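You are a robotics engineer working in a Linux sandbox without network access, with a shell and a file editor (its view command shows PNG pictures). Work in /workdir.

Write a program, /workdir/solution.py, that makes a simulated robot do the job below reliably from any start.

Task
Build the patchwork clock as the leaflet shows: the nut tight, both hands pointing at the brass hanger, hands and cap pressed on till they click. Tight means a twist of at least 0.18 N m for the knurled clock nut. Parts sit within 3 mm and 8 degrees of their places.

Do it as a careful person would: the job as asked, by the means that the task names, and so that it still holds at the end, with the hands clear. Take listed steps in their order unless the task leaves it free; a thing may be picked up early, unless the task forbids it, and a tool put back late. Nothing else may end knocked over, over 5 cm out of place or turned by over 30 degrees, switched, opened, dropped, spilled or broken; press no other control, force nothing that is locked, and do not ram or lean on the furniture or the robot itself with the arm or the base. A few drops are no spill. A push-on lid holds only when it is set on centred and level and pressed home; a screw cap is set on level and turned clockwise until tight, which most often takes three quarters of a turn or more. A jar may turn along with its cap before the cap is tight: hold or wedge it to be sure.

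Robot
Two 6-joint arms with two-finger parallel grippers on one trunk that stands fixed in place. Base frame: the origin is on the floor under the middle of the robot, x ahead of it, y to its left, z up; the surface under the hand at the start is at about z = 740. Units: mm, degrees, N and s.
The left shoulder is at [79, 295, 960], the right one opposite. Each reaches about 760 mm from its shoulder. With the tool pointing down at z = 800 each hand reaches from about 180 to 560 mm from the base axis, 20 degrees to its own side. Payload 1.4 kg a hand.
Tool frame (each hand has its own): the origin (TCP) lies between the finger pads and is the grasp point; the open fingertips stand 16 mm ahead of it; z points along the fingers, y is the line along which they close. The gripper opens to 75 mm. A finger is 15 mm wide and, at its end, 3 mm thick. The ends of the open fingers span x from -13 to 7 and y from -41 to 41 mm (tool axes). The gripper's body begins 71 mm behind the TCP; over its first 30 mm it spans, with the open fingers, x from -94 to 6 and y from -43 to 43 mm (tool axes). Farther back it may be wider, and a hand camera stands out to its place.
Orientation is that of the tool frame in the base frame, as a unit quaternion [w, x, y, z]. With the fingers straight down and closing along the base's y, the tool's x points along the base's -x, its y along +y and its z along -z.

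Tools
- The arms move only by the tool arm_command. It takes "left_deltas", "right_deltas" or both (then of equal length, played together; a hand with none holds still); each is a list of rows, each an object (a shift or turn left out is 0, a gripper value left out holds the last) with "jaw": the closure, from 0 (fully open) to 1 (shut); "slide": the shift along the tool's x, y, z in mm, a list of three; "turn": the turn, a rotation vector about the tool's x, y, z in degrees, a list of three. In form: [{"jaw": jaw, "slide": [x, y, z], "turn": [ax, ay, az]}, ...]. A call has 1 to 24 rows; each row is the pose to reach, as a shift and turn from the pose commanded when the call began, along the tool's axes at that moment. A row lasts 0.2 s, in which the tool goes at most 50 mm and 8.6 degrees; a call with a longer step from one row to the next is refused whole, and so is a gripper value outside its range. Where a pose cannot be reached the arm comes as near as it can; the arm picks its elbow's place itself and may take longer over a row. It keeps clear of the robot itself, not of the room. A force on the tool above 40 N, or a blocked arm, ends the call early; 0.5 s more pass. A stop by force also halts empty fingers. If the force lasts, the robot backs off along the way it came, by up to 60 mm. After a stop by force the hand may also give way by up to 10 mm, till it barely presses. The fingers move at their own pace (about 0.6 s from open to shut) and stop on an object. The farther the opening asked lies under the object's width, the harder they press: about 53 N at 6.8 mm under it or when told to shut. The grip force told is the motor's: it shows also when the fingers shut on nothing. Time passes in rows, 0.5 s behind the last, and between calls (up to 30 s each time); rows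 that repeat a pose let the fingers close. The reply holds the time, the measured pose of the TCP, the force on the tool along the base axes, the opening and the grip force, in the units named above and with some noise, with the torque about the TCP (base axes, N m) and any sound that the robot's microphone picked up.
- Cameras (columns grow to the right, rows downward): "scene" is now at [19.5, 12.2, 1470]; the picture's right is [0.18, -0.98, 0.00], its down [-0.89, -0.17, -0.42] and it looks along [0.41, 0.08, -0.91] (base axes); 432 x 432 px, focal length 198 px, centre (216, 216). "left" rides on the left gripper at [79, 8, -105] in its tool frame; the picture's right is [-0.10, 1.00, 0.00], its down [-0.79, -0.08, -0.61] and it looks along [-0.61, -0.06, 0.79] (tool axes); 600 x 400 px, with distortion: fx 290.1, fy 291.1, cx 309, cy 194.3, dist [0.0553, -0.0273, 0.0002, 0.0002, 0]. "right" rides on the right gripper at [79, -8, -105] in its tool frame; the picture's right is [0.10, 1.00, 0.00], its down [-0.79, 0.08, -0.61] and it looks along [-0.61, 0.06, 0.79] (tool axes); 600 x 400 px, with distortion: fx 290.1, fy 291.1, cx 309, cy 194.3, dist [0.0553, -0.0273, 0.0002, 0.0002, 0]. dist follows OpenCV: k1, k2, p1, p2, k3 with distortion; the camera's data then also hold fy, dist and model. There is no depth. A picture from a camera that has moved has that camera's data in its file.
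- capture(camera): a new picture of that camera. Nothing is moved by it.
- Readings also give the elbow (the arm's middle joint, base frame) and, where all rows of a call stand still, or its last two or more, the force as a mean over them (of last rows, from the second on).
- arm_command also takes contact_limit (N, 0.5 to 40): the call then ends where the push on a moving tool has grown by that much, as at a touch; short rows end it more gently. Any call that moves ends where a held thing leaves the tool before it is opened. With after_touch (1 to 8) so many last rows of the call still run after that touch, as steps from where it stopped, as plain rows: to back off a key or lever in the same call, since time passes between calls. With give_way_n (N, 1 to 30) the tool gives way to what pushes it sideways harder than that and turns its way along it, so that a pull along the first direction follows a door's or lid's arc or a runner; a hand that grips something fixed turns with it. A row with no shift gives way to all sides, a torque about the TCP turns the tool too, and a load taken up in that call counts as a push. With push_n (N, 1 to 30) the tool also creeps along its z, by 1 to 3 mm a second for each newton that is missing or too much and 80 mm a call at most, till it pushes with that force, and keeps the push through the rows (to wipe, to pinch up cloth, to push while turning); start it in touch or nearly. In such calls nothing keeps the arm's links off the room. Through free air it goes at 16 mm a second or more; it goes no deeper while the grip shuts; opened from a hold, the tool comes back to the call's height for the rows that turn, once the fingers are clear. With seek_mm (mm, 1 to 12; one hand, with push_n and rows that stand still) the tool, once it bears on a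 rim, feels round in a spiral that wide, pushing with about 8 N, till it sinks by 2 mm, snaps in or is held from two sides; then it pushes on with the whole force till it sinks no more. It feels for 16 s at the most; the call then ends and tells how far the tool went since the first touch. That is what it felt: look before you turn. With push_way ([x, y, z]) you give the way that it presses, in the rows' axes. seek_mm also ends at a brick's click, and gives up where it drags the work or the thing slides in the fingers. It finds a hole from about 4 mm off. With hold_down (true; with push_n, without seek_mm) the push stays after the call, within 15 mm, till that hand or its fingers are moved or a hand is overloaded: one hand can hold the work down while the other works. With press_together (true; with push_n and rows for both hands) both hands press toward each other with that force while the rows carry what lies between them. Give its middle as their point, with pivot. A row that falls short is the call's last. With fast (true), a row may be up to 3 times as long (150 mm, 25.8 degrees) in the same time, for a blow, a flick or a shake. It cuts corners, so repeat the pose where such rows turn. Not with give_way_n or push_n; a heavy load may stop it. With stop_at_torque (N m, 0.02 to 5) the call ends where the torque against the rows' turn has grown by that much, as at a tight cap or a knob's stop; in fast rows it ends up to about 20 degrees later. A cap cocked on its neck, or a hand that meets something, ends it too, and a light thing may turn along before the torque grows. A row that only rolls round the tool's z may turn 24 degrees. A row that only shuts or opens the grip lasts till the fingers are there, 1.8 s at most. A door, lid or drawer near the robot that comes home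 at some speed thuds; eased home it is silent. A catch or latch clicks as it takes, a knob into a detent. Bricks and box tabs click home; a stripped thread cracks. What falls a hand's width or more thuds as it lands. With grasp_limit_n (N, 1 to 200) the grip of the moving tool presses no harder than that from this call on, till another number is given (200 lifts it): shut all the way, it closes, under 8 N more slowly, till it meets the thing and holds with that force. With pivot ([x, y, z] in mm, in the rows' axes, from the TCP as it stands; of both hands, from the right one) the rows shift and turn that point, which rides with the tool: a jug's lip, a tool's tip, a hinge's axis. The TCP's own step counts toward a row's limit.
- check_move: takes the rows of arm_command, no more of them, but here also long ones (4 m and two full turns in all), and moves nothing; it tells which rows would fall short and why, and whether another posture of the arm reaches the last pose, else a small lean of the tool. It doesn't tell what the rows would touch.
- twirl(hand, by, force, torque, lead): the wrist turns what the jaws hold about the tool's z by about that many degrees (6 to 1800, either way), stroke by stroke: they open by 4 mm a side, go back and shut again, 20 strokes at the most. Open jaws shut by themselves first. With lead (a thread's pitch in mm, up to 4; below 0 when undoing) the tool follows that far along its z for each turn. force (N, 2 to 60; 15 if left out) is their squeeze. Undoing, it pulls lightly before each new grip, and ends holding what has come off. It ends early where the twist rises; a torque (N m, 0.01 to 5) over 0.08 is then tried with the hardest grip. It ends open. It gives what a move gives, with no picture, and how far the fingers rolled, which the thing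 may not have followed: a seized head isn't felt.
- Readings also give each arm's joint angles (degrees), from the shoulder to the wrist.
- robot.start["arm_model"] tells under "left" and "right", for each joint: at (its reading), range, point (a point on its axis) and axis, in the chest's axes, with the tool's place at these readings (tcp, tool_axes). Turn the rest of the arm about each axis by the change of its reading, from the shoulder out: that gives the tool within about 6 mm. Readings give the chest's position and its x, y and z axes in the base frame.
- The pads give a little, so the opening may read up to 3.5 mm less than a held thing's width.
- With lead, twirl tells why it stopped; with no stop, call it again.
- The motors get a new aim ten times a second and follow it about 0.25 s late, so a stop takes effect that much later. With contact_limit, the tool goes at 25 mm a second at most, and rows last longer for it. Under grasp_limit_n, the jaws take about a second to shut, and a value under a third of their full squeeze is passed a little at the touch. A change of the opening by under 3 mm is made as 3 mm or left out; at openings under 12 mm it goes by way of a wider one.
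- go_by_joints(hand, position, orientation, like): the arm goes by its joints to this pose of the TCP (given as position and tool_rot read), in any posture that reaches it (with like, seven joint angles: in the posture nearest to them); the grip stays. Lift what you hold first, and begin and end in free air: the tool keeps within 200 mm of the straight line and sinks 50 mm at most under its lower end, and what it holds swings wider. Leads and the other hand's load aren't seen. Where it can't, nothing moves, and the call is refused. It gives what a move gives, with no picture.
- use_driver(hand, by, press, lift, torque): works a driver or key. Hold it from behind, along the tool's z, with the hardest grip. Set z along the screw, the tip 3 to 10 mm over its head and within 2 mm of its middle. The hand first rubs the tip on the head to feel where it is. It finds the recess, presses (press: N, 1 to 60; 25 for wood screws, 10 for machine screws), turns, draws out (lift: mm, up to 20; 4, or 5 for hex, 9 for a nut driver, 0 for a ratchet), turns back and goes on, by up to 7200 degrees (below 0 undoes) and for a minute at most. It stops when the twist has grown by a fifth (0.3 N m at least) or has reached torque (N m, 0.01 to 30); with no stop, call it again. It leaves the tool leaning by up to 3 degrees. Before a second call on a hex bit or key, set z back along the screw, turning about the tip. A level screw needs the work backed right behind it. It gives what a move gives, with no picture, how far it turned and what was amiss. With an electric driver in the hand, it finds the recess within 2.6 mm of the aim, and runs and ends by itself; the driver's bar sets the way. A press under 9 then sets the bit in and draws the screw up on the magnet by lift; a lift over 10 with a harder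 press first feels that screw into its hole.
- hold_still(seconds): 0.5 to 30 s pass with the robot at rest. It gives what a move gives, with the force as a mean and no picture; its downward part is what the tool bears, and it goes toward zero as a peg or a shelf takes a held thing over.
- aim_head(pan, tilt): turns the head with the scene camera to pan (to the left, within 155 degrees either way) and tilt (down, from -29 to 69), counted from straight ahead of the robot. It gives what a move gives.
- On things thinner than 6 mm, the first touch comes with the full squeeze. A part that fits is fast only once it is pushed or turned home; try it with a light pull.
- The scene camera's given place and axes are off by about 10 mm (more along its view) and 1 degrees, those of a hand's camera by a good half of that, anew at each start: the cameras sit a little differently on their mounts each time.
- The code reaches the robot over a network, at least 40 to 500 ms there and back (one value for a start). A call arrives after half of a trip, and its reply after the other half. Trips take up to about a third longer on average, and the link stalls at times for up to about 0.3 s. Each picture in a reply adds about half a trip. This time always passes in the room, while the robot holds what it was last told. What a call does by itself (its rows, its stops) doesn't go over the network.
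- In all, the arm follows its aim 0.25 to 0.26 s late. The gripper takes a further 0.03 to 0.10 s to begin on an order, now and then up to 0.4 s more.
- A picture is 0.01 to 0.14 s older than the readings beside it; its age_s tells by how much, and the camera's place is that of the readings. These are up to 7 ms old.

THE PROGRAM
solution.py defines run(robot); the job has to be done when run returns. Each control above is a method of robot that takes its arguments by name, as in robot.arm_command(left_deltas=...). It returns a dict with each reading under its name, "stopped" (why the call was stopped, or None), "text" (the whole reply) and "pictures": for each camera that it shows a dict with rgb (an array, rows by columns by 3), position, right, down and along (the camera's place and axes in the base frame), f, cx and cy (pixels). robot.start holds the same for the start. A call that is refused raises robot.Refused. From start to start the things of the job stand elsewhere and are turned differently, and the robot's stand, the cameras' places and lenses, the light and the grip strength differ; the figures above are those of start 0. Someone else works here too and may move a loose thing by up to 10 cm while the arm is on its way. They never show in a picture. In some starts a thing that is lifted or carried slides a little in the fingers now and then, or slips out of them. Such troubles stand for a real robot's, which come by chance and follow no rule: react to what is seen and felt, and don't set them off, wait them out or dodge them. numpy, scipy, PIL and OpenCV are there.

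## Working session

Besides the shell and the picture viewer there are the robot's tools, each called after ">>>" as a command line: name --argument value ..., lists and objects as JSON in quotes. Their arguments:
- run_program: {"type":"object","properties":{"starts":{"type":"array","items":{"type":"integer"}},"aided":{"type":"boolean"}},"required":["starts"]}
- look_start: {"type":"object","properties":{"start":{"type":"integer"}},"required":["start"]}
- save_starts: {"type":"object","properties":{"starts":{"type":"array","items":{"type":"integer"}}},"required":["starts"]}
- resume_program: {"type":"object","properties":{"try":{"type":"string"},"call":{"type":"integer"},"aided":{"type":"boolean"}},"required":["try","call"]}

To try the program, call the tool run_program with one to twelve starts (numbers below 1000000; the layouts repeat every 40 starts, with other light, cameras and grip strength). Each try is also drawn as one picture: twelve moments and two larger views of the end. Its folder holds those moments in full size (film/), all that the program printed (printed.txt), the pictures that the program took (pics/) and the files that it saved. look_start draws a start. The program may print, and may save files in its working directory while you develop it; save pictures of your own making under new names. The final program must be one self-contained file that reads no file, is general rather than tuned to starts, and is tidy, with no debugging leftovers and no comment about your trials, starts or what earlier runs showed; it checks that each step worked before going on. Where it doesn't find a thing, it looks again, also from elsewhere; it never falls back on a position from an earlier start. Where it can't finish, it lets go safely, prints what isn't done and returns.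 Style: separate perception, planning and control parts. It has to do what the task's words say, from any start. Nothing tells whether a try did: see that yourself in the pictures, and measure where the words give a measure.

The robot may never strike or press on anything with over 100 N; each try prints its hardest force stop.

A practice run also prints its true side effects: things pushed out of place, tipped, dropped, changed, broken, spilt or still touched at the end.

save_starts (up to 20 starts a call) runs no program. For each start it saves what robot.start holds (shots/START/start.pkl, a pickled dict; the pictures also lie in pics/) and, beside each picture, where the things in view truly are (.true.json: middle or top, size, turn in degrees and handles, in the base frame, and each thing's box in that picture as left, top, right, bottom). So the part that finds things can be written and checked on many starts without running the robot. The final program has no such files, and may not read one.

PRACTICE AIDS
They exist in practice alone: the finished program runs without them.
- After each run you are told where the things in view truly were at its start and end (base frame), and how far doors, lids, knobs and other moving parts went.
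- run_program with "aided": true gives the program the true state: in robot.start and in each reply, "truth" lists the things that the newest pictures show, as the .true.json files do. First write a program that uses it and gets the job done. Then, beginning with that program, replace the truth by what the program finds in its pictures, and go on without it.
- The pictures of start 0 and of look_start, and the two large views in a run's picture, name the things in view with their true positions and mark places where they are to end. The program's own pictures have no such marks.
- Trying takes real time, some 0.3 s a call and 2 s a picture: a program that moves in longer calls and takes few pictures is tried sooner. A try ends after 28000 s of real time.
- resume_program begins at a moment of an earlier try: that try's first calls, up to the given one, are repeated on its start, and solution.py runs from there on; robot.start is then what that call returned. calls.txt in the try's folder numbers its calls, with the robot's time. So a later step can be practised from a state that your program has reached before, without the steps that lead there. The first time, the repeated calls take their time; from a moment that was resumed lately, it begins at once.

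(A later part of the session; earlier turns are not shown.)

```bash
cd /workdir && cat src/c_perception.py
```

```text
# ======================================================================== perception

# colour: hue, hue tolerance, least saturation, least and greatest value, all relative to the bare table
COLOURS = {"red": (3, 9, 0.36, 0.10, 9), "yellow": (51, 12, 0.42, 0.25, 9), "green": (116, 32, 0.26, 0.05, 9),
           "blue": (221, 20, 0.20, 0.07, 9), "purple": (269, 22, 0.22, 0.06, 9), "pink": (338, 16, 0.13, 0.12, 9),
           "brass": (35, 12, 0.55, 0.08, 1.2), "orange": (19, 10, 0.45, 0.08, 9), "wood": (39, 17, 0.14, 0.35, 9),
           "cream": (48, 28, 0.045, 0.80, 9)}


def ramp(x, middle, width):
    return np.clip((x - middle) / width + 0.5, 0, 1)


def sample(image, uv):
    uv = np.asarray(uv, np.float32)
    return cv2.remap(image, uv[..., 0], uv[..., 1], cv2.INTER_LINEAR, borderMode=cv2.BORDER_REPLICATE)


def fill_hulls(outlines, shape):
    out = np.zeros(shape, np.uint8)
    for uv in outlines:
        cv2.fillConvexPoly(out, cv2.convexHull(np.round(np.clip(uv, -3000, 3000) * 8).astype(np.int32)), 1, shift=3)
    return out


def table_colour(rgb, guess=None):
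    """The colour of the bare table: the commonest light grey in the picture."""
    pixels = rgb[:260:4, ::4].reshape(-1, 3).astype(float) + 1
    white = np.ones(3) if guess is None else guess / guess.mean()
    for tolerance in ((0.22, 0.10, 0.05) if guess is None else (0.07,)):
        balanced = pixels / white
        grey = pixels[(np.ptp(balanced, axis=1) < tolerance * balanced.max(1)) & (balanced.min(1) > 75)]
        if len(grey) < 150:
            return np.full(3, 190.0) if guess is None else guess
        colour = np.median(grey, axis=0)
        white = colour / colour.mean()
    return colour


class View:
    """A hand camera's picture, with the joint readings and the poses of the tool and the camera."""

    def __init__(self, picture, reading, tool, mount, opening, white):
        self.fx, self.fy = picture["f"], picture.get("fy", picture["f"])
        self.cx, self.cy = picture["cx"], picture["cy"]
        self.dist = np.array(picture.get("dist", np.zeros(5)), float)
        self.picture, self.raw = picture, picture["rgb"]
        self.size = np.array(self.raw.shape[1::-1])
        self.reading, self.opening = reading, opening
        level = table_colour(self.raw, white).mean() / white.mean()
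        self.rgb = (self.raw / (white * level)).astype(np.float32)
        self.hsv = cv2.cvtColor(cv2.GaussianBlur(self.rgb, (0, 0), 0.6), cv2.COLOR_RGB2HSV)
        self.place(tool, mount)

    def place(self, tool, mount):
        self.tool, self.camera = tool, tool @ mount
        pixels = np.stack(np.meshgrid(*(np.arange(1.5, size, 4) for size in self.size)), -1)
        spots = [self.on_plane(pixels, min(height, self.camera.p[2])) for height in PLATFORM_HEIGHTS]
        beyond = np.min([np.maximum(s[:, 0] - PLATFORM_FRONT, abs(s[:, 1]) - PLATFORM_END) for s in spots], axis=0)
        beyond = cv2.resize(beyond.reshape(len(pixels), -1), self.raw.shape[1::-1])
        dark = ((beyond < -10) | (beyond < 18) & (self.likeness("black") > 0.5)).astype(np.uint8)
        broad = cv2.distanceTransform(cv2.medianBlur(dark, 5), cv2.DIST_L2, 5) > 30         # unlike a clock hand
        patches = cv2.connectedComponents(broad.astype(np.uint8))[1]
        elsewhere = ~(broad & np.isin(patches, patches[beyond < -10]))
        self.platform = (beyond < -10) | (cv2.distanceTransform(elsewhere.astype(np.uint8), cv2.DIST_L2, 5) < 33)

    def local(self, points):
        return (np.asarray(points, float) - self.camera.p) @ self.camera.R

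    def lens(self, X):
        """Pixels of points given in the camera's axes."""
        depth = np.maximum(X[..., 2], 5.0)
        x, y = X[..., 0] / depth, X[..., 1] / depth
        r2 = np.minimum(x * x + y * y, 2.2)
        k1, k2, p1, p2, k3 = self.dist
        gain = 1 + r2 * (k1 + r2 * (k2 + r2 * k3))
        return np.stack([self.fx * (x * gain + 2 * p1 * x * y + p2 * (r2 + 2 * x * x)) + self.cx,
                         self.fy * (y * gain + p1 * (r2 + 2 * y * y) + 2 * p2 * x * y) + self.cy], -1)

    def project(self, points):
        return self.lens(self.local(points))

    def rays(self, uv):
        matrix = np.array([[self.fx, 0, self.cx], [0, self.fy, self.cy], [0, 0, 1]])
        flat = cv2.undistortPoints(np.asarray(uv, float).reshape(-1, 1, 2), matrix, self.dist).reshape(-1, 2)
        return np.c_[flat, np.ones(len(flat))] @ self.camera.R.T

    def on_plane(self, uv, height):
        """Where the rays of these pixels meet a level plane; far away for rays that miss it."""
        rays = self.rays(uv)
        return self.camera.p + rays * ((height - self.camera.p[2]) / np.minimum(rays[:, 2:], -0.02))

    def inside(self, uv, border=4):
        return np.all((uv > border) & (uv < self.size - 1 - border), axis=-1)

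    def mask(self, solids, grow=0):
        """The pixels that convex solids, given in the room's frame, cover."""
        out = fill_hulls([self.project(solid) for solid in solids], self.raw.shape[:2])
        if grow:
            out = cv2.dilate(out, cv2.getStructuringElement(cv2.MORPH_ELLIPSE, (2 * grow + 1,) * 2))
        return out > 0

    def hidden(self, solids=(), grow=3):
        """The pixels behind the robot's platform, the gripper or the given solids."""
        return self.platform | self.mask([self.tool(s) for s in gripper_solids(self.opening)] + list(solids), grow)

    def covered(self, mask, uv):
        ij = np.clip(np.round(uv).astype(int), 0, self.size - 1)
        return mask[ij[..., 1], ij[..., 0]]

    def likeness(self, colour):
        """For each pixel, from 0 to 1, how much it looks like this colour."""
        hue, saturation, value = np.moveaxis(self.hsv, 2, 0)
        if colour in ("black", "blacker than shade"):
            light = ramp(value, 0.48, 0.3) if colour == "black" else ramp(np.log(value + 0.02), -1.2, 2.0)
            return (1 - light) * (1 - ramp(saturation * value, 0.13, 0.08))
        if colour == "dark":
            around = cv2.blur(cv2.morphologyEx(value, cv2.MORPH_CLOSE, np.ones((35, 35))), (15, 15))
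            return 1 - ramp(value / (around + 0.01), 0.62, 0.6)
        centre, tolerance, least, darkest, lightest = COLOURS[colour]
        like = ramp(tolerance - abs(wrap(hue - centre)), 0, 0.6 * tolerance) * ramp(saturation, least, 0.7 * least)
        like *= ramp(value, darkest, 0.1) * (1 - ramp(value, lightest, 0.2))
        if colour == "cream":
            like *= 1 - ramp(saturation, 0.25, 0.06)
        return like


def outline_samples(view, solid, pose, spacing):
    """Points along a convex solid's outline in the picture: in its own frame, as pixels, and outward normals."""
    X = view.local(pose(solid))
    flat = X[:, :2] / np.maximum(X[:, 2:], 5.0) * view.fx
    corners = cv2.convexHull(flat.astype(np.float32), returnPoints=False, clockwise=False).ravel()
    ring = np.r_[corners, corners[0]]
    run = np.r_[0, np.cumsum(np.linalg.norm(np.diff(flat[ring], axis=0), axis=1))]
    at = np.linspace(0, run[-1], int(np.clip(run[-1] / spacing, 8, 250)), endpoint=False) + 0.3
    edge = np.clip(np.searchsorted(run, at) - 1, 0, len(corners) - 1)
    along = solid[ring[edge + 1]] - solid[ring[edge]]
    points = solid[ring[edge]] + along * ((at - run[edge]) / (np.diff(run)[edge] + 1e-9))[:, None]
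    uv = view.project(pose(points))
    tangent = view.project(pose(points + 0.01 * along)) - uv
    tangent /= np.linalg.norm(tangent, axis=1, keepdims=True) + 1e-12
    return points, uv, np.c_[tangent[:, 1], -tangent[:, 0]]


def find_edges(view, likeness, uv, normals, reach):
    """How far along each normal the likeness ends (pixels), and whether it clearly does; with none, any edge will do."""
    step = 0.25
    offsets = np.arange(-reach - 2, reach + 2 + step, step)
    path = uv[:, None] + normals[:, None] * offsets[None, :, None]
    colour = sample(view.rgb, path)
    slope = np.linalg.norm(colour[:, 11:-5] - colour[:, 5:-11], axis=2)
    if likeness is None:
        fall = worth = np.ones_like(slope)
    else:
        like = sample(likeness, path)
        fall = like[:, :-16] - like[:, 16:]
        worth = np.maximum(fall, 0) * (1.1 - like[:, 16:]) ** 2
    offsets = offsets[8:-8]
    best = (worth * slope * (1 - 0.3 * abs(offsets) / reach)).argmax(1)
    rows = np.arange(len(uv))
    peak = slope[rows, best]
    weight = np.maximum(slope - 0.6 * peak[:, None], 0) * (abs(offsets - offsets[best][:, None]) < 1.3)
    shift = (weight * offsets).sum(1) / (weight.sum(1) + 1e-9)
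    return shift, (fall[rows, best] > 0.24) & (peak > 0.04) & (best > 0) & (best < len(offsets) - 1)


class Feature:
    """A convex solid whose outline shows against a different colour, unless the given pixels hide it."""

    def __init__(self, solid, likeness, hidden, spacing=2.5):
        self.solid, self.likeness, self.hidden, self.spacing = solid, likeness, hidden, spacing


class Fit:
    """A fitted pose, the share of the visible outline that agrees with it, and how firmly it is fixed."""

    def __init__(self, pose, agreement=0.0, points=0, visible=0.0, information=None):
        self.pose, self.agreement, self.points, self.visible = pose, agreement, points, visible
        self.information = np.zeros((6, 6)) if information is None else information


def match_outlines(view, features_at, pose, reach):
    """Model points, the edge pixels found for them, their normals, and the counts in view and in all."""
    found, in_view, total = [], 0, 0
    for feature in features_at(pose):
        points, uv, normals = outline_samples(view, feature.solid, pose, feature.spacing)
        total += len(uv)
        keep = view.inside(uv) & ~view.covered(feature.hidden, uv)
        if not keep.any():
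            continue
        points, uv, normals = points[keep], uv[keep], normals[keep]
        in_view += len(uv)
        shift, clear = find_edges(view, feature.likeness, uv, normals, reach)
        edges = uv + normals * shift[:, None]
        clear &= ~view.covered(feature.hidden, edges)
        found.append(np.c_[points, edges, normals][clear])
    found = np.vstack(found) if found else np.zeros((0, 7))
    return found[:, :3], found[:, 3:5], found[:, 5:], in_view, total


def fit_outlines(view, features_at, start, spread, reaches=(6, 3, 2), axes=np.eye(3)):
    """Refines a pose until the features' outlines lie on the picture's edges.

    spread: how far it may lie from the start, as three shifts (mm) and three turns (degrees) along the axes.
    """
    pixel_noise = 0.7
    both = np.kron(np.eye(2), axes)
    stiffness = both @ np.diag(1 / np.square(spread)) @ both.T
    pose, fit = start, Fit(start)
    for reach in reaches:
        points, edges, normals, in_view, total = match_outlines(view, features_at, pose, reach)
        if len(points) < 6:
            return Fit(pose, visible=in_view / max(total, 1))

        def misfit(trial):
            return ((view.project(trial(points)) - edges) * normals).sum(1)

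        for scale in (reach / 2, reach / 3, reach / 4):
            error = misfit(pose)
            J = np.column_stack([(misfit(pose.nudged(0.02 * axis)) - error) / 0.02 for axis in np.eye(6)])
            weight = 1 / (1 + (error / scale) ** 2) / pixel_noise ** 2
            information = J.T @ (J * weight[:, None])
            pull = J.T @ (weight * error) + stiffness @ start.step_to(pose)
            pose = pose.nudged(-np.linalg.solve(information + stiffness, pull))
        agreeing = int((abs(misfit(pose)) < 0.9).sum())
        fit = Fit(pose, agreeing / in_view, agreeing, in_view / total, information)
    return fit


def part_features(view, kind, hidden):
    """A function that lists the outlines of a part at a given pose."""
    if kind is MEDALLION:
        foot, face = (cylinder(kind.radius, height, height, 36) for height in (0, kind.height))
        hole = Feature(cylinder(kind.hole, kind.height, kind.height, 16), view.likeness("dark"), hidden, 1.2)
        return lambda pose: [hole, Feature(face, None, hidden, 3.5),
                             Feature(foot, None, hidden | view.mask([pose(face)], 2), 3.5)]
    like = view.likeness("blacker than shade" if kind.is_hand else kind.colour)

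    def features_at(pose):
        if len(kind.solids) == 1:
            return [Feature(kind.solids[0], like, hidden, 2.5 if kind.is_petal else 1.5)]
        hub, blade = kind.solids
        return [Feature(hub, like, hidden | view.mask([pose(blade)], 2), 1.2),
                Feature(blade, like, hidden | view.mask([pose(hub)], 2))]
    return features_at


def fit_part(view, kind, start, spread, behind=(), reaches=(6, 3, 2), axes=np.eye(3)):
    """Fits a part near a given pose; behind: solids that may hide some of it."""
    return fit_outlines(view, part_features(view, kind, view.hidden(behind, 2)), start, spread, reaches, axes)


def apparent_shift(view, solid, pose, other):
    """How far apart (mm, across the line of sight) a solid's corners show in two poses."""
    pixels = np.sqrt(np.square(view.project(pose(solid)) - view.project(other(solid))).sum(1).mean())
    return float(pixels * view.local(pose.p)[2] / view.fx)


def shows_in_pose(view, kind, pose, behind):
    """Whether the picture shows a part in this pose, a clock hand perhaps a little turned."""
    starts = [pose @ level_pose([0, 0, 0], yaw) for yaw in (range(-24, 25, 6) if kind.is_hand else [0])]
    fit = max((fit_part(view, kind, start, [1.5, 1.5, 1.5, 3, 3, 3], behind, (8, 4, 2)) for start in starts),
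              key=lambda fit: fit.points * fit.agreement)
    if kind.is_petal:                                   # its pattern may have drawn the outline away
        close = fit_part(view, kind, pose, [0.3, 0.3, 0.3, 0.5, 0.5, 0.5], behind, (2, 2))
        fit = close if close.agreement > 0.6 * fit.agreement else fit
    seen = Pose(fit.pose.p, pose.R) if kind.is_hand else fit.pose
    return fit.agreement > 0.45 and apparent_shift(view, kind.solids[0], pose, seen) < 2.6


def blade_skew(view, kind, pose):
    """By how many degrees the point of a clock hand shows turned from a pose; None if it does not show."""
    (shoulder, half_width), tip = kind.solids[1][1, :2], kind.radius
    along = np.linspace(shoulder + 0.15 * (tip - shoulder), tip - 4, 10)
    edge = half_width * (tip - along) / (tip - shoulder)
    lines = np.vstack([np.c_[along, y, np.full(10, 2.0)] for y in (-edge - 2.5, -edge / 2, edge / 2, edge + 2.5)])
    yaws = np.arange(-30, 30.1, 0.5)
    uv = view.project(np.array([pose(lines @ rot_z(yaw).T) for yaw in yaws]))
    shows = (view.inside(uv) & ~view.covered(view.hidden(), uv)).reshape(-1, 4, 10).all(1)
    black = sample(view.likeness("black"), uv).reshape(-1, 4, 10)
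    contrast = ((black[:, 1:3].mean(1) - black[:, ::3].mean(1)) * shows).mean(1)
    return float(yaws[contrast.argmax()]) if contrast.max() > 0.25 else None


def fit_plate(view, start, spread, built=(), others=(), reaches=(6, 3, 2)):
    """Fits the plate by its rim, hanger, bare ribs and seated petals.
< truncated lines 288-406 >
... reach in (7, 3, 2):
        matches = []
        for view, black in zip(views, blacks):
            uv, normals = outline(view, mount)
            shift, clear = find_edges(view, black, uv, normals, reach)
            matches.append((uv + normals * shift[:, None], normals * clear[:, None]))

        def misfit(x):
            trial = nominal.nudged(x[:6])
            errors = [((outline(view, trial)[0] - edges) * normals).sum(1) + x[6] * normals.any(1)
                      for view, (edges, normals) in zip(views, matches)]
            return np.r_[np.concatenate(errors), 0.5 * x[:6] / spread, x[6]]
        found = least_squares(misfit, np.r_[nominal.step_to(mount), 0], loss="cauchy", f_scale=reach / 5)
        mount = nominal.nudged(found.x[:6])
    return mount


def blobs(mask, least):
    """The pixels (column, row) of each connected patch of at least so many."""
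    count, labels, stats, _ = cv2.connectedComponentsWithStats(mask.astype(np.uint8))
    for label in range(1, count):
        left, top, width, height, area = stats[label]
        if area >= least:
            yield np.argwhere(labels[top:top + height, left:left + width] == label)[:, ::-1] + [left, top]


def patch_pose(view, kind, pixels, height):
    """The level pose in which a part lying at this height best explains a patch of pixels."""
    spots = view.on_plane(pixels, height + (1.5 if kind.colour == "black" else kind.height / 2))[:, :2]
    middle = spots.mean(0)
    if kind.is_round:
        return [level_pose([*middle, height], 0)]
    axis = np.linalg.eigh(np.cov((spots - middle).T))[1][:, 1]
    if kind.is_petal:
        return [level_pose([*(middle - 3.8 * rot_z(yaw)[:2, 0]), height], yaw)
                for yaw in bearing(axis) + np.array([0, 180, 30, 210, -30, 150])]
    poses = []
    for way in (axis, -axis):
        end = ((spots - middle) @ way).min()
        poses.append(level_pose([*(middle + way * (end + 10)), height], bearing(way)))
    return poses


class Patch:
    """Connected pixels of one colour, cut out of a picture together with their surroundings."""

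    BORDER = 40

    def __init__(self, view, pixels, hidden):
        self.view, self.middle, self.area = view, pixels.mean(0), len(pixels)
        self.corner = np.maximum(pixels.min(0) - self.BORDER, 0)
        (left, top), (right, bottom) = self.corner, pixels.max(0) + self.BORDER
        self.open = ~hidden[top:bottom, left:right]
        self.mask = np.zeros_like(self.open)
        self.mask[pixels[:, 1] - top, pixels[:, 0] - left] = True

    def overlap(self, solids):
        """Intersection over union of the patch and the outline of some solids."""
        model = fill_hulls([self.view.project(solid) - self.corner for solid in solids], self.mask.shape) > 0
        model &= self.open
        return np.count_nonzero(model & self.mask) / np.count_nonzero(model | self.mask)

    def share_of(self, kind, spot):
        """The patch's size over that of a part lying level at a spot."""
        return self.area / max(self.view.mask(kind.at(Pose(spot - UP * kind.height / 2))).sum(), 1)


def colour_mask(view, kind, hidden):
    """The open pixels of a part's colour, with the white stripes and dots of a petal's pattern filled in."""
    mask = ((view.likeness(kind.colour) > 0.5) & ~hidden).astype(np.uint8)
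    width = int(np.clip(7 * view.fx / (view.camera.p[2] - TABLE_HEIGHT), 5, 17)) | 1 if kind.is_petal else 1
    return (cv2.morphologyEx(mask, cv2.MORPH_CLOSE, np.ones((width, width))) > 0) & ~hidden


def find_tape(views):
    """The pose, with y along it and x away from the robot, of a long yellow strip on the table; None if none shows."""
    strips = []
    for view in views:
        for pixels in blobs(colour_mask(view, PETALS[PETAL_COLOURS.index("yellow")], view.hidden()), 100):
            spots = view.on_plane(pixels, TABLE_HEIGHT)[:, :2]
            spots = spots[np.linalg.norm(spots - view.camera.p[:2], axis=1) < 300]
            if len(spots) > 100:
                width, length = np.sqrt(12 * abs(np.linalg.eigvalsh(np.cov(spots.T))))
                strips += [spots] if width < 24 and length > 100 else []
    if not strips:
        return None
    *along, x, y = cv2.fitLine(np.vstack(strips).astype(np.float32), cv2.DIST_HUBER, 0, 0.01, 0.01).ravel()
    return level_pose([x, y, TABLE_HEIGHT], bearing(along) % 180 - 90)


def find_parts(view, kind, height, wanted, behind=()):
    """Every fit of this kind of part lying level at the given height, at places that wanted(point) accepts."""
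    hidden = view.hidden(behind)
    if kind is MEDALLION:
        candidates = (view.hsv[..., 2] < 0.75 * cv2.blur(view.hsv[..., 2], (15, 15))) & ~hidden
    else:
        candidates = colour_mask(view, kind, hidden)
    features_at = part_features(view, kind, hidden)
    fits = []
    for pixels in blobs(candidates, 4 if kind is MEDALLION else 12):
        spot = view.on_plane(pixels.mean(0), height + kind.height)[0]
        if not wanted(spot):
            continue
        if kind is MEDALLION:
            start = level_pose(spot - UP * kind.height, 0)
            hole = view.mask([start(cylinder(kind.hole, kind.height, kind.height))]).sum()
            if not 0.25 * hole < len(pixels) < 2.0 * hole:
                continue
        else:
            patch = Patch(view, pixels, hidden)
            if not 0.3 < patch.share_of(kind, spot) < 2.5:
                continue
            start = max(patch_pose(view, kind, pixels, height), key=lambda pose: patch.overlap(kind.at(pose)))
        spread = [10, 10, kind.depth_spread, 0.3, 0.3, 0.1 if kind.is_round else 30]
        fit = fit_outlines(view, features_at, start, spread, (8, 4, 2, 2) if kind.is_petal else (5, 3, 2))
        if kind is not MEDALLION and patch.overlap(kind.at(fit.pose)) < 0.5:
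            continue
        if fit.agreement > (0.7 if kind is MEDALLION else 0.45) and fit.visible > 0.45 and abs(fit.pose.p[2] - height) < 8:
            fits.append(fit)
    return fits


def crossing(patches):
    """The point nearest to the rays through some patches, and by how far it misses the farthest."""
    rays = [patch.view.rays(patch.middle)[0] for patch in patches]
    across = np.array([np.eye(3) - np.outer(ray, ray) / (ray @ ray) for ray in rays])
    origins = np.array([patch.view.camera.p for patch in patches])
    point = np.linalg.solve(across.sum(0) + 1e-6 * np.eye(3), np.einsum("nij,nj->i", across, origins))
    return point, np.linalg.norm(np.einsum("nij,nj->ni", across, point - origins), axis=1).max()


def fit_patches(kind, patches, point):
    """The pose, at any tilt, in which a part near a point best explains its patches, and how well it does."""
    def score(pose):
        solids = kind.at(pose)
        sunk = max(TABLE_HEIGHT - 2 - min(solid[:, 2].min() for solid in solids), 0)
        return np.mean([patch.overlap(solids) for patch in patches]) - 0.01 * sunk - 0.0003 * pose.tilt

    def improved(pose):
        for size in (4.0, 2.0, 1.0, 0.5):
            steps = np.vstack([np.eye(6), -np.eye(6)]) * [size, size, size, 3 * size, 3 * size, 3 * size]
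            for _ in range(10):
                trial = max([pose] + [pose.nudged(step) for step in steps], key=score)
                if trial is pose:
                    break
                pose = trial
        return pose

    tilts = [np.eye(3)] + [from_rotvec(tilt * rot_z(way)[:, 0]) for tilt in (20, 40, 60, 85) for way in range(0, 360, 45)]
    turns = [tilt @ rot_z(yaw) for tilt in tilts for yaw in range(0, 360, 360 if kind.is_round else 20)]
    starts = sorted((Pose(point - R @ kind.middle, R) for R in turns), key=score)
    views = [patch.view for patch in patches]
    fits = [fit_in_views(views, kind, improved(start)) for start in starts[-8:]]
    return max((((agreement + score(pose)) / 2, pose) for agreement, pose in fits), key=lambda fit: fit[0])


def fit_in_views(views, kind, pose):
    """Refines a pose by the part's outlines in several pictures; also gives how well they agree with it."""
    camera_noise = np.diag(np.square([1.5, 1.5, 1.5, 1, 1, 1]))
    for spread in ([5, 5, 5, 12, 12, 12], [3, 3, 3, 6, 6, 6]):
        fits = [fit_part(view, kind, pose, spread, (), (6, 4, 2)) for view in views]
        fits = [fit for fit in fits if fit.visible > 0.5]
        weights = [fit.agreement ** 4 * np.linalg.inv(np.linalg.inv(fit.information + 1e-4 * np.eye(6)) + camera_noise)
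                   for fit in fits]
        pull = sum((weight @ pose.step_to(fit.pose) for weight, fit in zip(weights, fits)), np.zeros(6))
        pose = pose.nudged(np.linalg.solve(sum(weights) + 0.002 * np.eye(6), pull))
    return sum(fit.agreement for fit in fits) / (len(fits) + 0.3), pose


def shows_slot(view, kind, pose):
    """From 1 to -1: whether the picture shows the dark slot in the underside of a petal, where it should."""
    facing = pose.R[:, 2] @ unit(pose.p - view.camera.p)
    uv = view.project(pose([[[x, y, 0] for x in range(-3, 12, 2)] for y in np.arange(-8, 8.1, 1)]))
    if not kind.is_petal or facing < 0.3 or not view.inside(uv).all() or view.covered(view.hidden(), uv).any():
        return 0.0
    across = np.percentile(sample(view.hsv[..., 2], uv), 70, axis=1)
    return float(2 * ramp(1 - across[4:-4].min() / min(across[:4].max(), across[-4:].max()), 0.33, 0.2) - 1)


def right_side_up(views, kind, pose, likely_up):
    """A pose or its overturned twin: as a petal's slot tells, or else the one that is nearer to what is likely."""
    twin = kind.overturned(pose)
    votes = sum(shows_slot(view, kind, pose) - shows_slot(view, kind, twin) for view in views)
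    return pose if votes + 0.5 * pose.R[:, 2] @ likely_up > 0 else twin


def find_strays(views, kind, known, plate):
    """Poses, the likeliest first, of parts that lie anyhow, from pictures of one place taken from several sides.

    known: the solids of things that look alike but are accounted for.
    """
    patches = []
    for view in views:
        hidden = view.hidden(known)
        patches.append([Patch(view, pixels, hidden) for pixels in blobs(colour_mask(view, kind, hidden), 12)])
    found, tried = [], []
    for these, those in itertools.combinations(patches, 2):
        for pair in itertools.product(these, those):
            point, miss = crossing(pair)
            on_plate = flat_distance(point, plate.p) < PLATE_RADIUS + kind.radius
            if (miss > 6 or not -8 < point[2] - TABLE_HEIGHT < (85 if on_plate else kind.height + 14)
                    or any(np.linalg.norm(point - other) < 12 for other in tried)
                    or not all(0.25 < patch.share_of(kind, point) < 2.2 for patch in pair)):
                continue
            tried.append(point)
            nearest = [min(some, key=lambda p: np.linalg.norm(p.view.project(point) - p.middle))
                       for some in patches if some]
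            found.append(fit_patches(kind, [p for p in nearest if p in pair or crossing([*pair, p])[1] < 9], point))
    poses = []
    for score, pose in sorted(found, key=lambda f: -f[0]):
        if score > 0.55 and all(np.linalg.norm(pose(kind.middle) - other(kind.middle)) > 12 for other in poses):
            poses.append(pose)
    return poses


class Sighting:
    """The fits of one kind of part at one place on the table, from several pictures."""

    def __init__(self, kind):
        self.kind, self.weights, self.poses, self.slants = kind, [], [], []

    def add(self, view, fit):
        sight = fit.pose.p - view.camera.p
        self.weights.append((fit.agreement * fit.visible) ** 2 * 300 / np.linalg.norm(sight))
        self.slants.append(sight[:2] / -sight[2])
        self.poses.append(Pose(view.camera.p + sight * (TABLE_HEIGHT - view.camera.p[2]) / sight[2], fit.pose.R))

    @property
    def pose(self):
        best = self.poses[np.argmax(self.weights)]
        return level_pose(best.p, best.yaw)

    @property
    def is_sure(self):
        """Whether it showed well from different sides, and lies at the table's height by its parallax."""
        slants = self.slants - np.mean(self.slants, axis=0)
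        parallax, drift = np.square(slants).sum(), (slants * [pose.p[:2] for pose in self.poses]).sum()
        return sum(self.weights) > 0.5 and parallax > 0.01 and abs(drift) < 10 * parallax


def gather_sightings(views, kinds, plate, behind):
    """The parts that the pictures show on the table, the surest first; behind(kind): solids that may hide them."""
    sightings = []
    for view, kind in itertools.product(views, kinds):
        def wanted(point):
            return (np.linalg.norm(point - view.camera.p) < 620 and point[0] < 850 and abs(point[1]) < 720
                    and flat_distance(point, plate.p) > PLATE_RADIUS - 10)

        for fit in find_parts(view, kind, TABLE_HEIGHT, wanted, behind(kind)):
            same = [seen for seen in sightings if seen.kind is kind and flat_distance(seen.pose.p, fit.pose.p) < 18]
            if not same:
                same = [Sighting(kind)]
                sightings += same
            same[0].add(view, fit)
    return sorted(sightings, key=lambda seen: (not seen.is_sure, -sum(seen.weights)))


def calibrate(arms, sightings):
    """Each arm's kinematics and the plate's pose, from (arm, view, fit) sightings of the level plate.

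    Also gives the sightings that agree with these; the others date from before or after the plate was moved.
    """
    def terms_of(arm, view, fit):
        lever = np.eye(6)
        lever[:3, 3:] = np.radians(np.cross(np.eye(3), fit.pose.p - view.camera.p).T)
        arm_noise = np.diag(np.square([0.6, 0.6, 0.6, 0.12, 0.12, 0.12]))
        noise = np.linalg.inv(fit.information + 1e-3 * np.eye(6)) * 4 + lever @ arm_noise @ lever.T
        return arm, view.reading, view.tool.inverse() @ fit.pose, np.linalg.inv(np.linalg.cholesky(noise))

    def models(x):
        return [Kinematics(arm.side, Kinematics.USUAL_OFFSETS + Kinematics.OFFSET_SPREADS * deviations)
                for arm, deviations in zip(arms, x[3:].reshape(-1, 6))]

    def misses(x, terms):
        level, kin = level_pose([x[0], x[1], FACE_HEIGHT], x[2]), dict(zip(arms, models(x)))
        return [level.step_to(kin[arm].forward(reading + kin[arm].offsets) @ seen) for arm, reading, seen, _ in terms]

    def misfit(x):
        return np.concatenate([term[3] @ miss for term, miss in zip(terms, misses(x, terms))] + [x[3:]])

    x = np.zeros(3 + 6 * len(arms))
    while sightings:
        terms = [terms_of(*sighting) for sighting in sightings]
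        x[:3] = np.r_[np.median([fit.pose.p[:2] for _, _, fit in sightings], axis=0), sightings[0][2].pose.yaw]
        x = least_squares(misfit, x, loss="soft_l1", f_scale=2).x
        off = np.linalg.norm(np.array(misses(x, terms))[:, :2], axis=1)
        if off.max() < 7:
            break
        sightings = [sighting for sighting, miss in zip(sightings, off) if miss < max(7, 0.8 * off.max())]
    return models(x), level_pose([x[0], x[1], FACE_HEIGHT], x[2]), sightings
```

```bash
cd /workdir && sed -n 286,410p src/c_perception.py
```

```text
def fit_plate(view, start, spread, built=(), others=(), reaches=(6, 3, 2)):
    """Fits the plate by its rim, hanger, bare ribs and seated petals.

    built: the kinds and seats of the parts on it; others: solids in the room that may hide some of it.
    """
    petals = [(kind, seat) for kind, seat in built if kind.is_petal]
    petals.sort(key=lambda petal: np.linalg.norm(start(petal[1].p) - view.camera.p))
    middle = SHAFT + [solid for kind, seat in built if not kind.is_petal for solid in kind.at(seat)]
    like = {colour: view.likeness(colour) for colour in {"wood", "dark", "brass"} | {k.colour for k, _ in petals}}

    def features_at(pose):
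        hidden = view.hidden([pose(solid) for solid in middle] + list(others))
        features = []
        for kind, seat in petals:
            features.append(Feature(seat(PETAL_BODY), like[kind.colour], hidden, 5))
            hidden = hidden | view.mask([pose(seat(PETAL_BODY))], 2)
        return features + [Feature(rib, like["dark"], hidden) for rib in RIBS] + [
            Feature(PLATE_DISC, like["wood"], hidden | view.mask([pose(HANGER)], 3), 5),
            Feature(HANGER, like["brass"], hidden | view.mask([pose(PLATE_DISC)], 3), 4)]
    return fit_outlines(view, features_at, start, spread, reaches)


def refit_plate(view, level, built, others=()):
    """Fits a plate that may have been nudged since it was last seen in this level pose."""
    fits = []
    for shift in ([0, 0, 0], [12, 0, 0], [-12, 0, 0], [0, 12, 0], [0, -12, 0]):
        fits.append(fit_plate(view, level.shifted(shift), [5, 5, 4, 0.5, 0.5, 1.5], built, others, (24, 12, 6, 3, 2)))
        if fits[-1].agreement > 0.6:
            break
    return max(fits, key=lambda fit: fit.agreement)


def find_plate(view, around, reach, built=()):
    """Looks for the plate within reach of a point: a coloured disc on the bare table, then its turn."""
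    cell, hidden = 4.0, view.hidden()
    steps = np.arange(-reach - 120, reach + 121, cell)
    grid = np.stack(np.meshgrid(around[0] + steps, around[1] + steps, [FACE_HEIGHT], indexing="ij"), -1)[:, :, 0]

    def evidence(image, points):
        uv = view.project(points)
        seen = view.inside(uv) & ~view.covered(hidden, uv)
        return (2 * sample(image, uv.reshape(-1, uv.shape[-2], 2)).reshape(seen.shape) - 1) * seen

    radius = np.hypot(*np.meshgrid(*[np.arange(-120, 121, cell)] * 2))
    pattern = ((radius > 35) & (radius < 90)) - 1.3 * ((radius > 101) & (radius < 120))
    scores = cv2.matchTemplate(evidence(ramp(view.hsv[..., 1], 0.14, 0.08), grid).astype(np.float32),
                               pattern.astype(np.float32), cv2.TM_CCORR) / abs(pattern).sum()
    marks = [("brass", np.array([[x, y, -2] for x in (103, 110, 117) for y in (-7, 7)]))]
    for rib, seat in zip(RIBS, PETAL_SEATS):
        seated = [kind.colour for kind, place in built if place is seat]
        marks.append((seated[0], seat([[0, 0, 11], [15, 0, 11]])) if seated
                     else ("dark", seat([[-1, 0, 4], [9, 0, 4]])))
    like = {colour: cv2.GaussianBlur(view.likeness(colour), (0, 0), 1.5) for colour, _ in marks}
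    shifts = np.array([[x, y, 0] for x in range(-9, 10, 3) for y in range(-9, 10, 3)])
    turns = np.array([rot_z(yaw) for yaw in range(0, 360, 3)])
    best = None
    for _ in range(3):
        row, column = np.unravel_index(scores.argmax(), scores.shape)
        if scores[row, column] < 0.25:
            break
        scores[max(row - 15, 0):row + 15, max(column - 15, 0):column + 15] = -1
        middles = grid[row + 30, column + 30] + shifts
        votes = sum(evidence(like[colour], middles[:, None, None] + points @ turns.transpose(0, 2, 1)).sum(2)
                    for colour, points in marks)
        shift, turn = np.unravel_index(votes.argmax(), votes.shape)
        fit = fit_plate(view, Pose(middles[shift], turns[turn]), [20, 20, 20, 5, 5, 5], built, (), (8, 5, 3, 2))
        if fit.agreement > 0.55 and fit.visible > 0.3 and (best is None or fit.points > best.points):
            best = fit
    return best


def hanger_votes(view, plate):
    """For each of the twelve hours of a plate's pose, how much brass shows beyond the rim."""
    points = np.array([[x, y, -2] for x in (104, 109, 114, 119) for y in (-7, 7)])
    uv = view.project(plate(np.array([points @ seat.R.T for seat in PETAL_SEATS])))
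    seen = view.inside(uv) & ~view.covered(view.hidden([plate(PLATE_DISC)]), uv)
    return ((2 * sample(view.likeness("brass"), uv) - 1) * seen).mean(1)


def nearest_hour(plate, yaw):
    """A plate's pose, turned by whole hours to point as nearly as it can in a given direction."""
    return plate @ level_pose([0, 0, 0], 30 * round(wrap(yaw - plate.yaw) / 30))


def plate_in_views(views, expected, built):
    """The plate near its expected pose, turned as the hanger shows or else as expected; None if it is not there."""
    fits = [(view, fit) for view in views for fit in [find_plate(view, expected.p, 130, built)] if fit]
    if not fits:
        return None
    plate = nearest_hour(max(fits, key=lambda sighting: sighting[1].points)[1].pose, expected.yaw)
    votes = sum(hanger_votes(view, nearest_hour(fit.pose, plate.yaw)) for view, fit in fits) + 0.5 * np.eye(12)[0]
    return plate @ Pose(R=PETAL_SEATS[votes.argmax()].R)


def fit_fingers(views, nominal):
    """The camera's pose on the tool, from where the two fingers show in its pictures."""
    a, b = FINGER_EDGES[:-1], FINGER_EDGES[1:]
    counts = np.array([5, 5, 16, 4, 4, 8, 5, 8])
    points = np.vstack([np.linspace(p, q, 2 * n + 1)[1::2] for p, q, n in zip(a, b, counts)])
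    along = np.repeat(b - a, counts, axis=0)
    blacks = [view.likeness("black") for view in views]

    def outline(view, mount):
        to_camera = mount.inverse()
        uv, ahead = (np.vstack([view.lens(to_camera(f)) for f in finger_points(p, view.opening)])
                     for p in (points, points + 0.01 * along))
        tangent = (ahead - uv) / np.linalg.norm(ahead - uv, axis=1, keepdims=True)
        return uv, np.c_[tangent[:, 1], -tangent[:, 0]] * np.repeat([1, -1], len(points))[:, None]

    def contrast(mount):
        total = 0.0
        for view, black in zip(views, soft):
            uv, normals = outline(view, mount)
            total += (sample(black, (uv - 3 * normals)[None]) - sample(black, (uv + 3 * normals)[None])).sum()
        return total

    soft = [cv2.GaussianBlur(black, (0, 0), 2.5) for black in blacks]
    grid = np.arange(-15, 16, 3.0)
    mount = max((nominal.shifted([x, y, z]) for x in grid for y in grid for z in grid), key=contrast)
    spread = np.array([6, 6, 6, 0.5, 0.5, 0.5])
    for reach in (7, 3, 2):
        matches = []
        for view, black in zip(views, blacks):
            uv, normals = outline(view, mount)
            shift, clear = find_edges(view, black, uv, normals, reach)
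```

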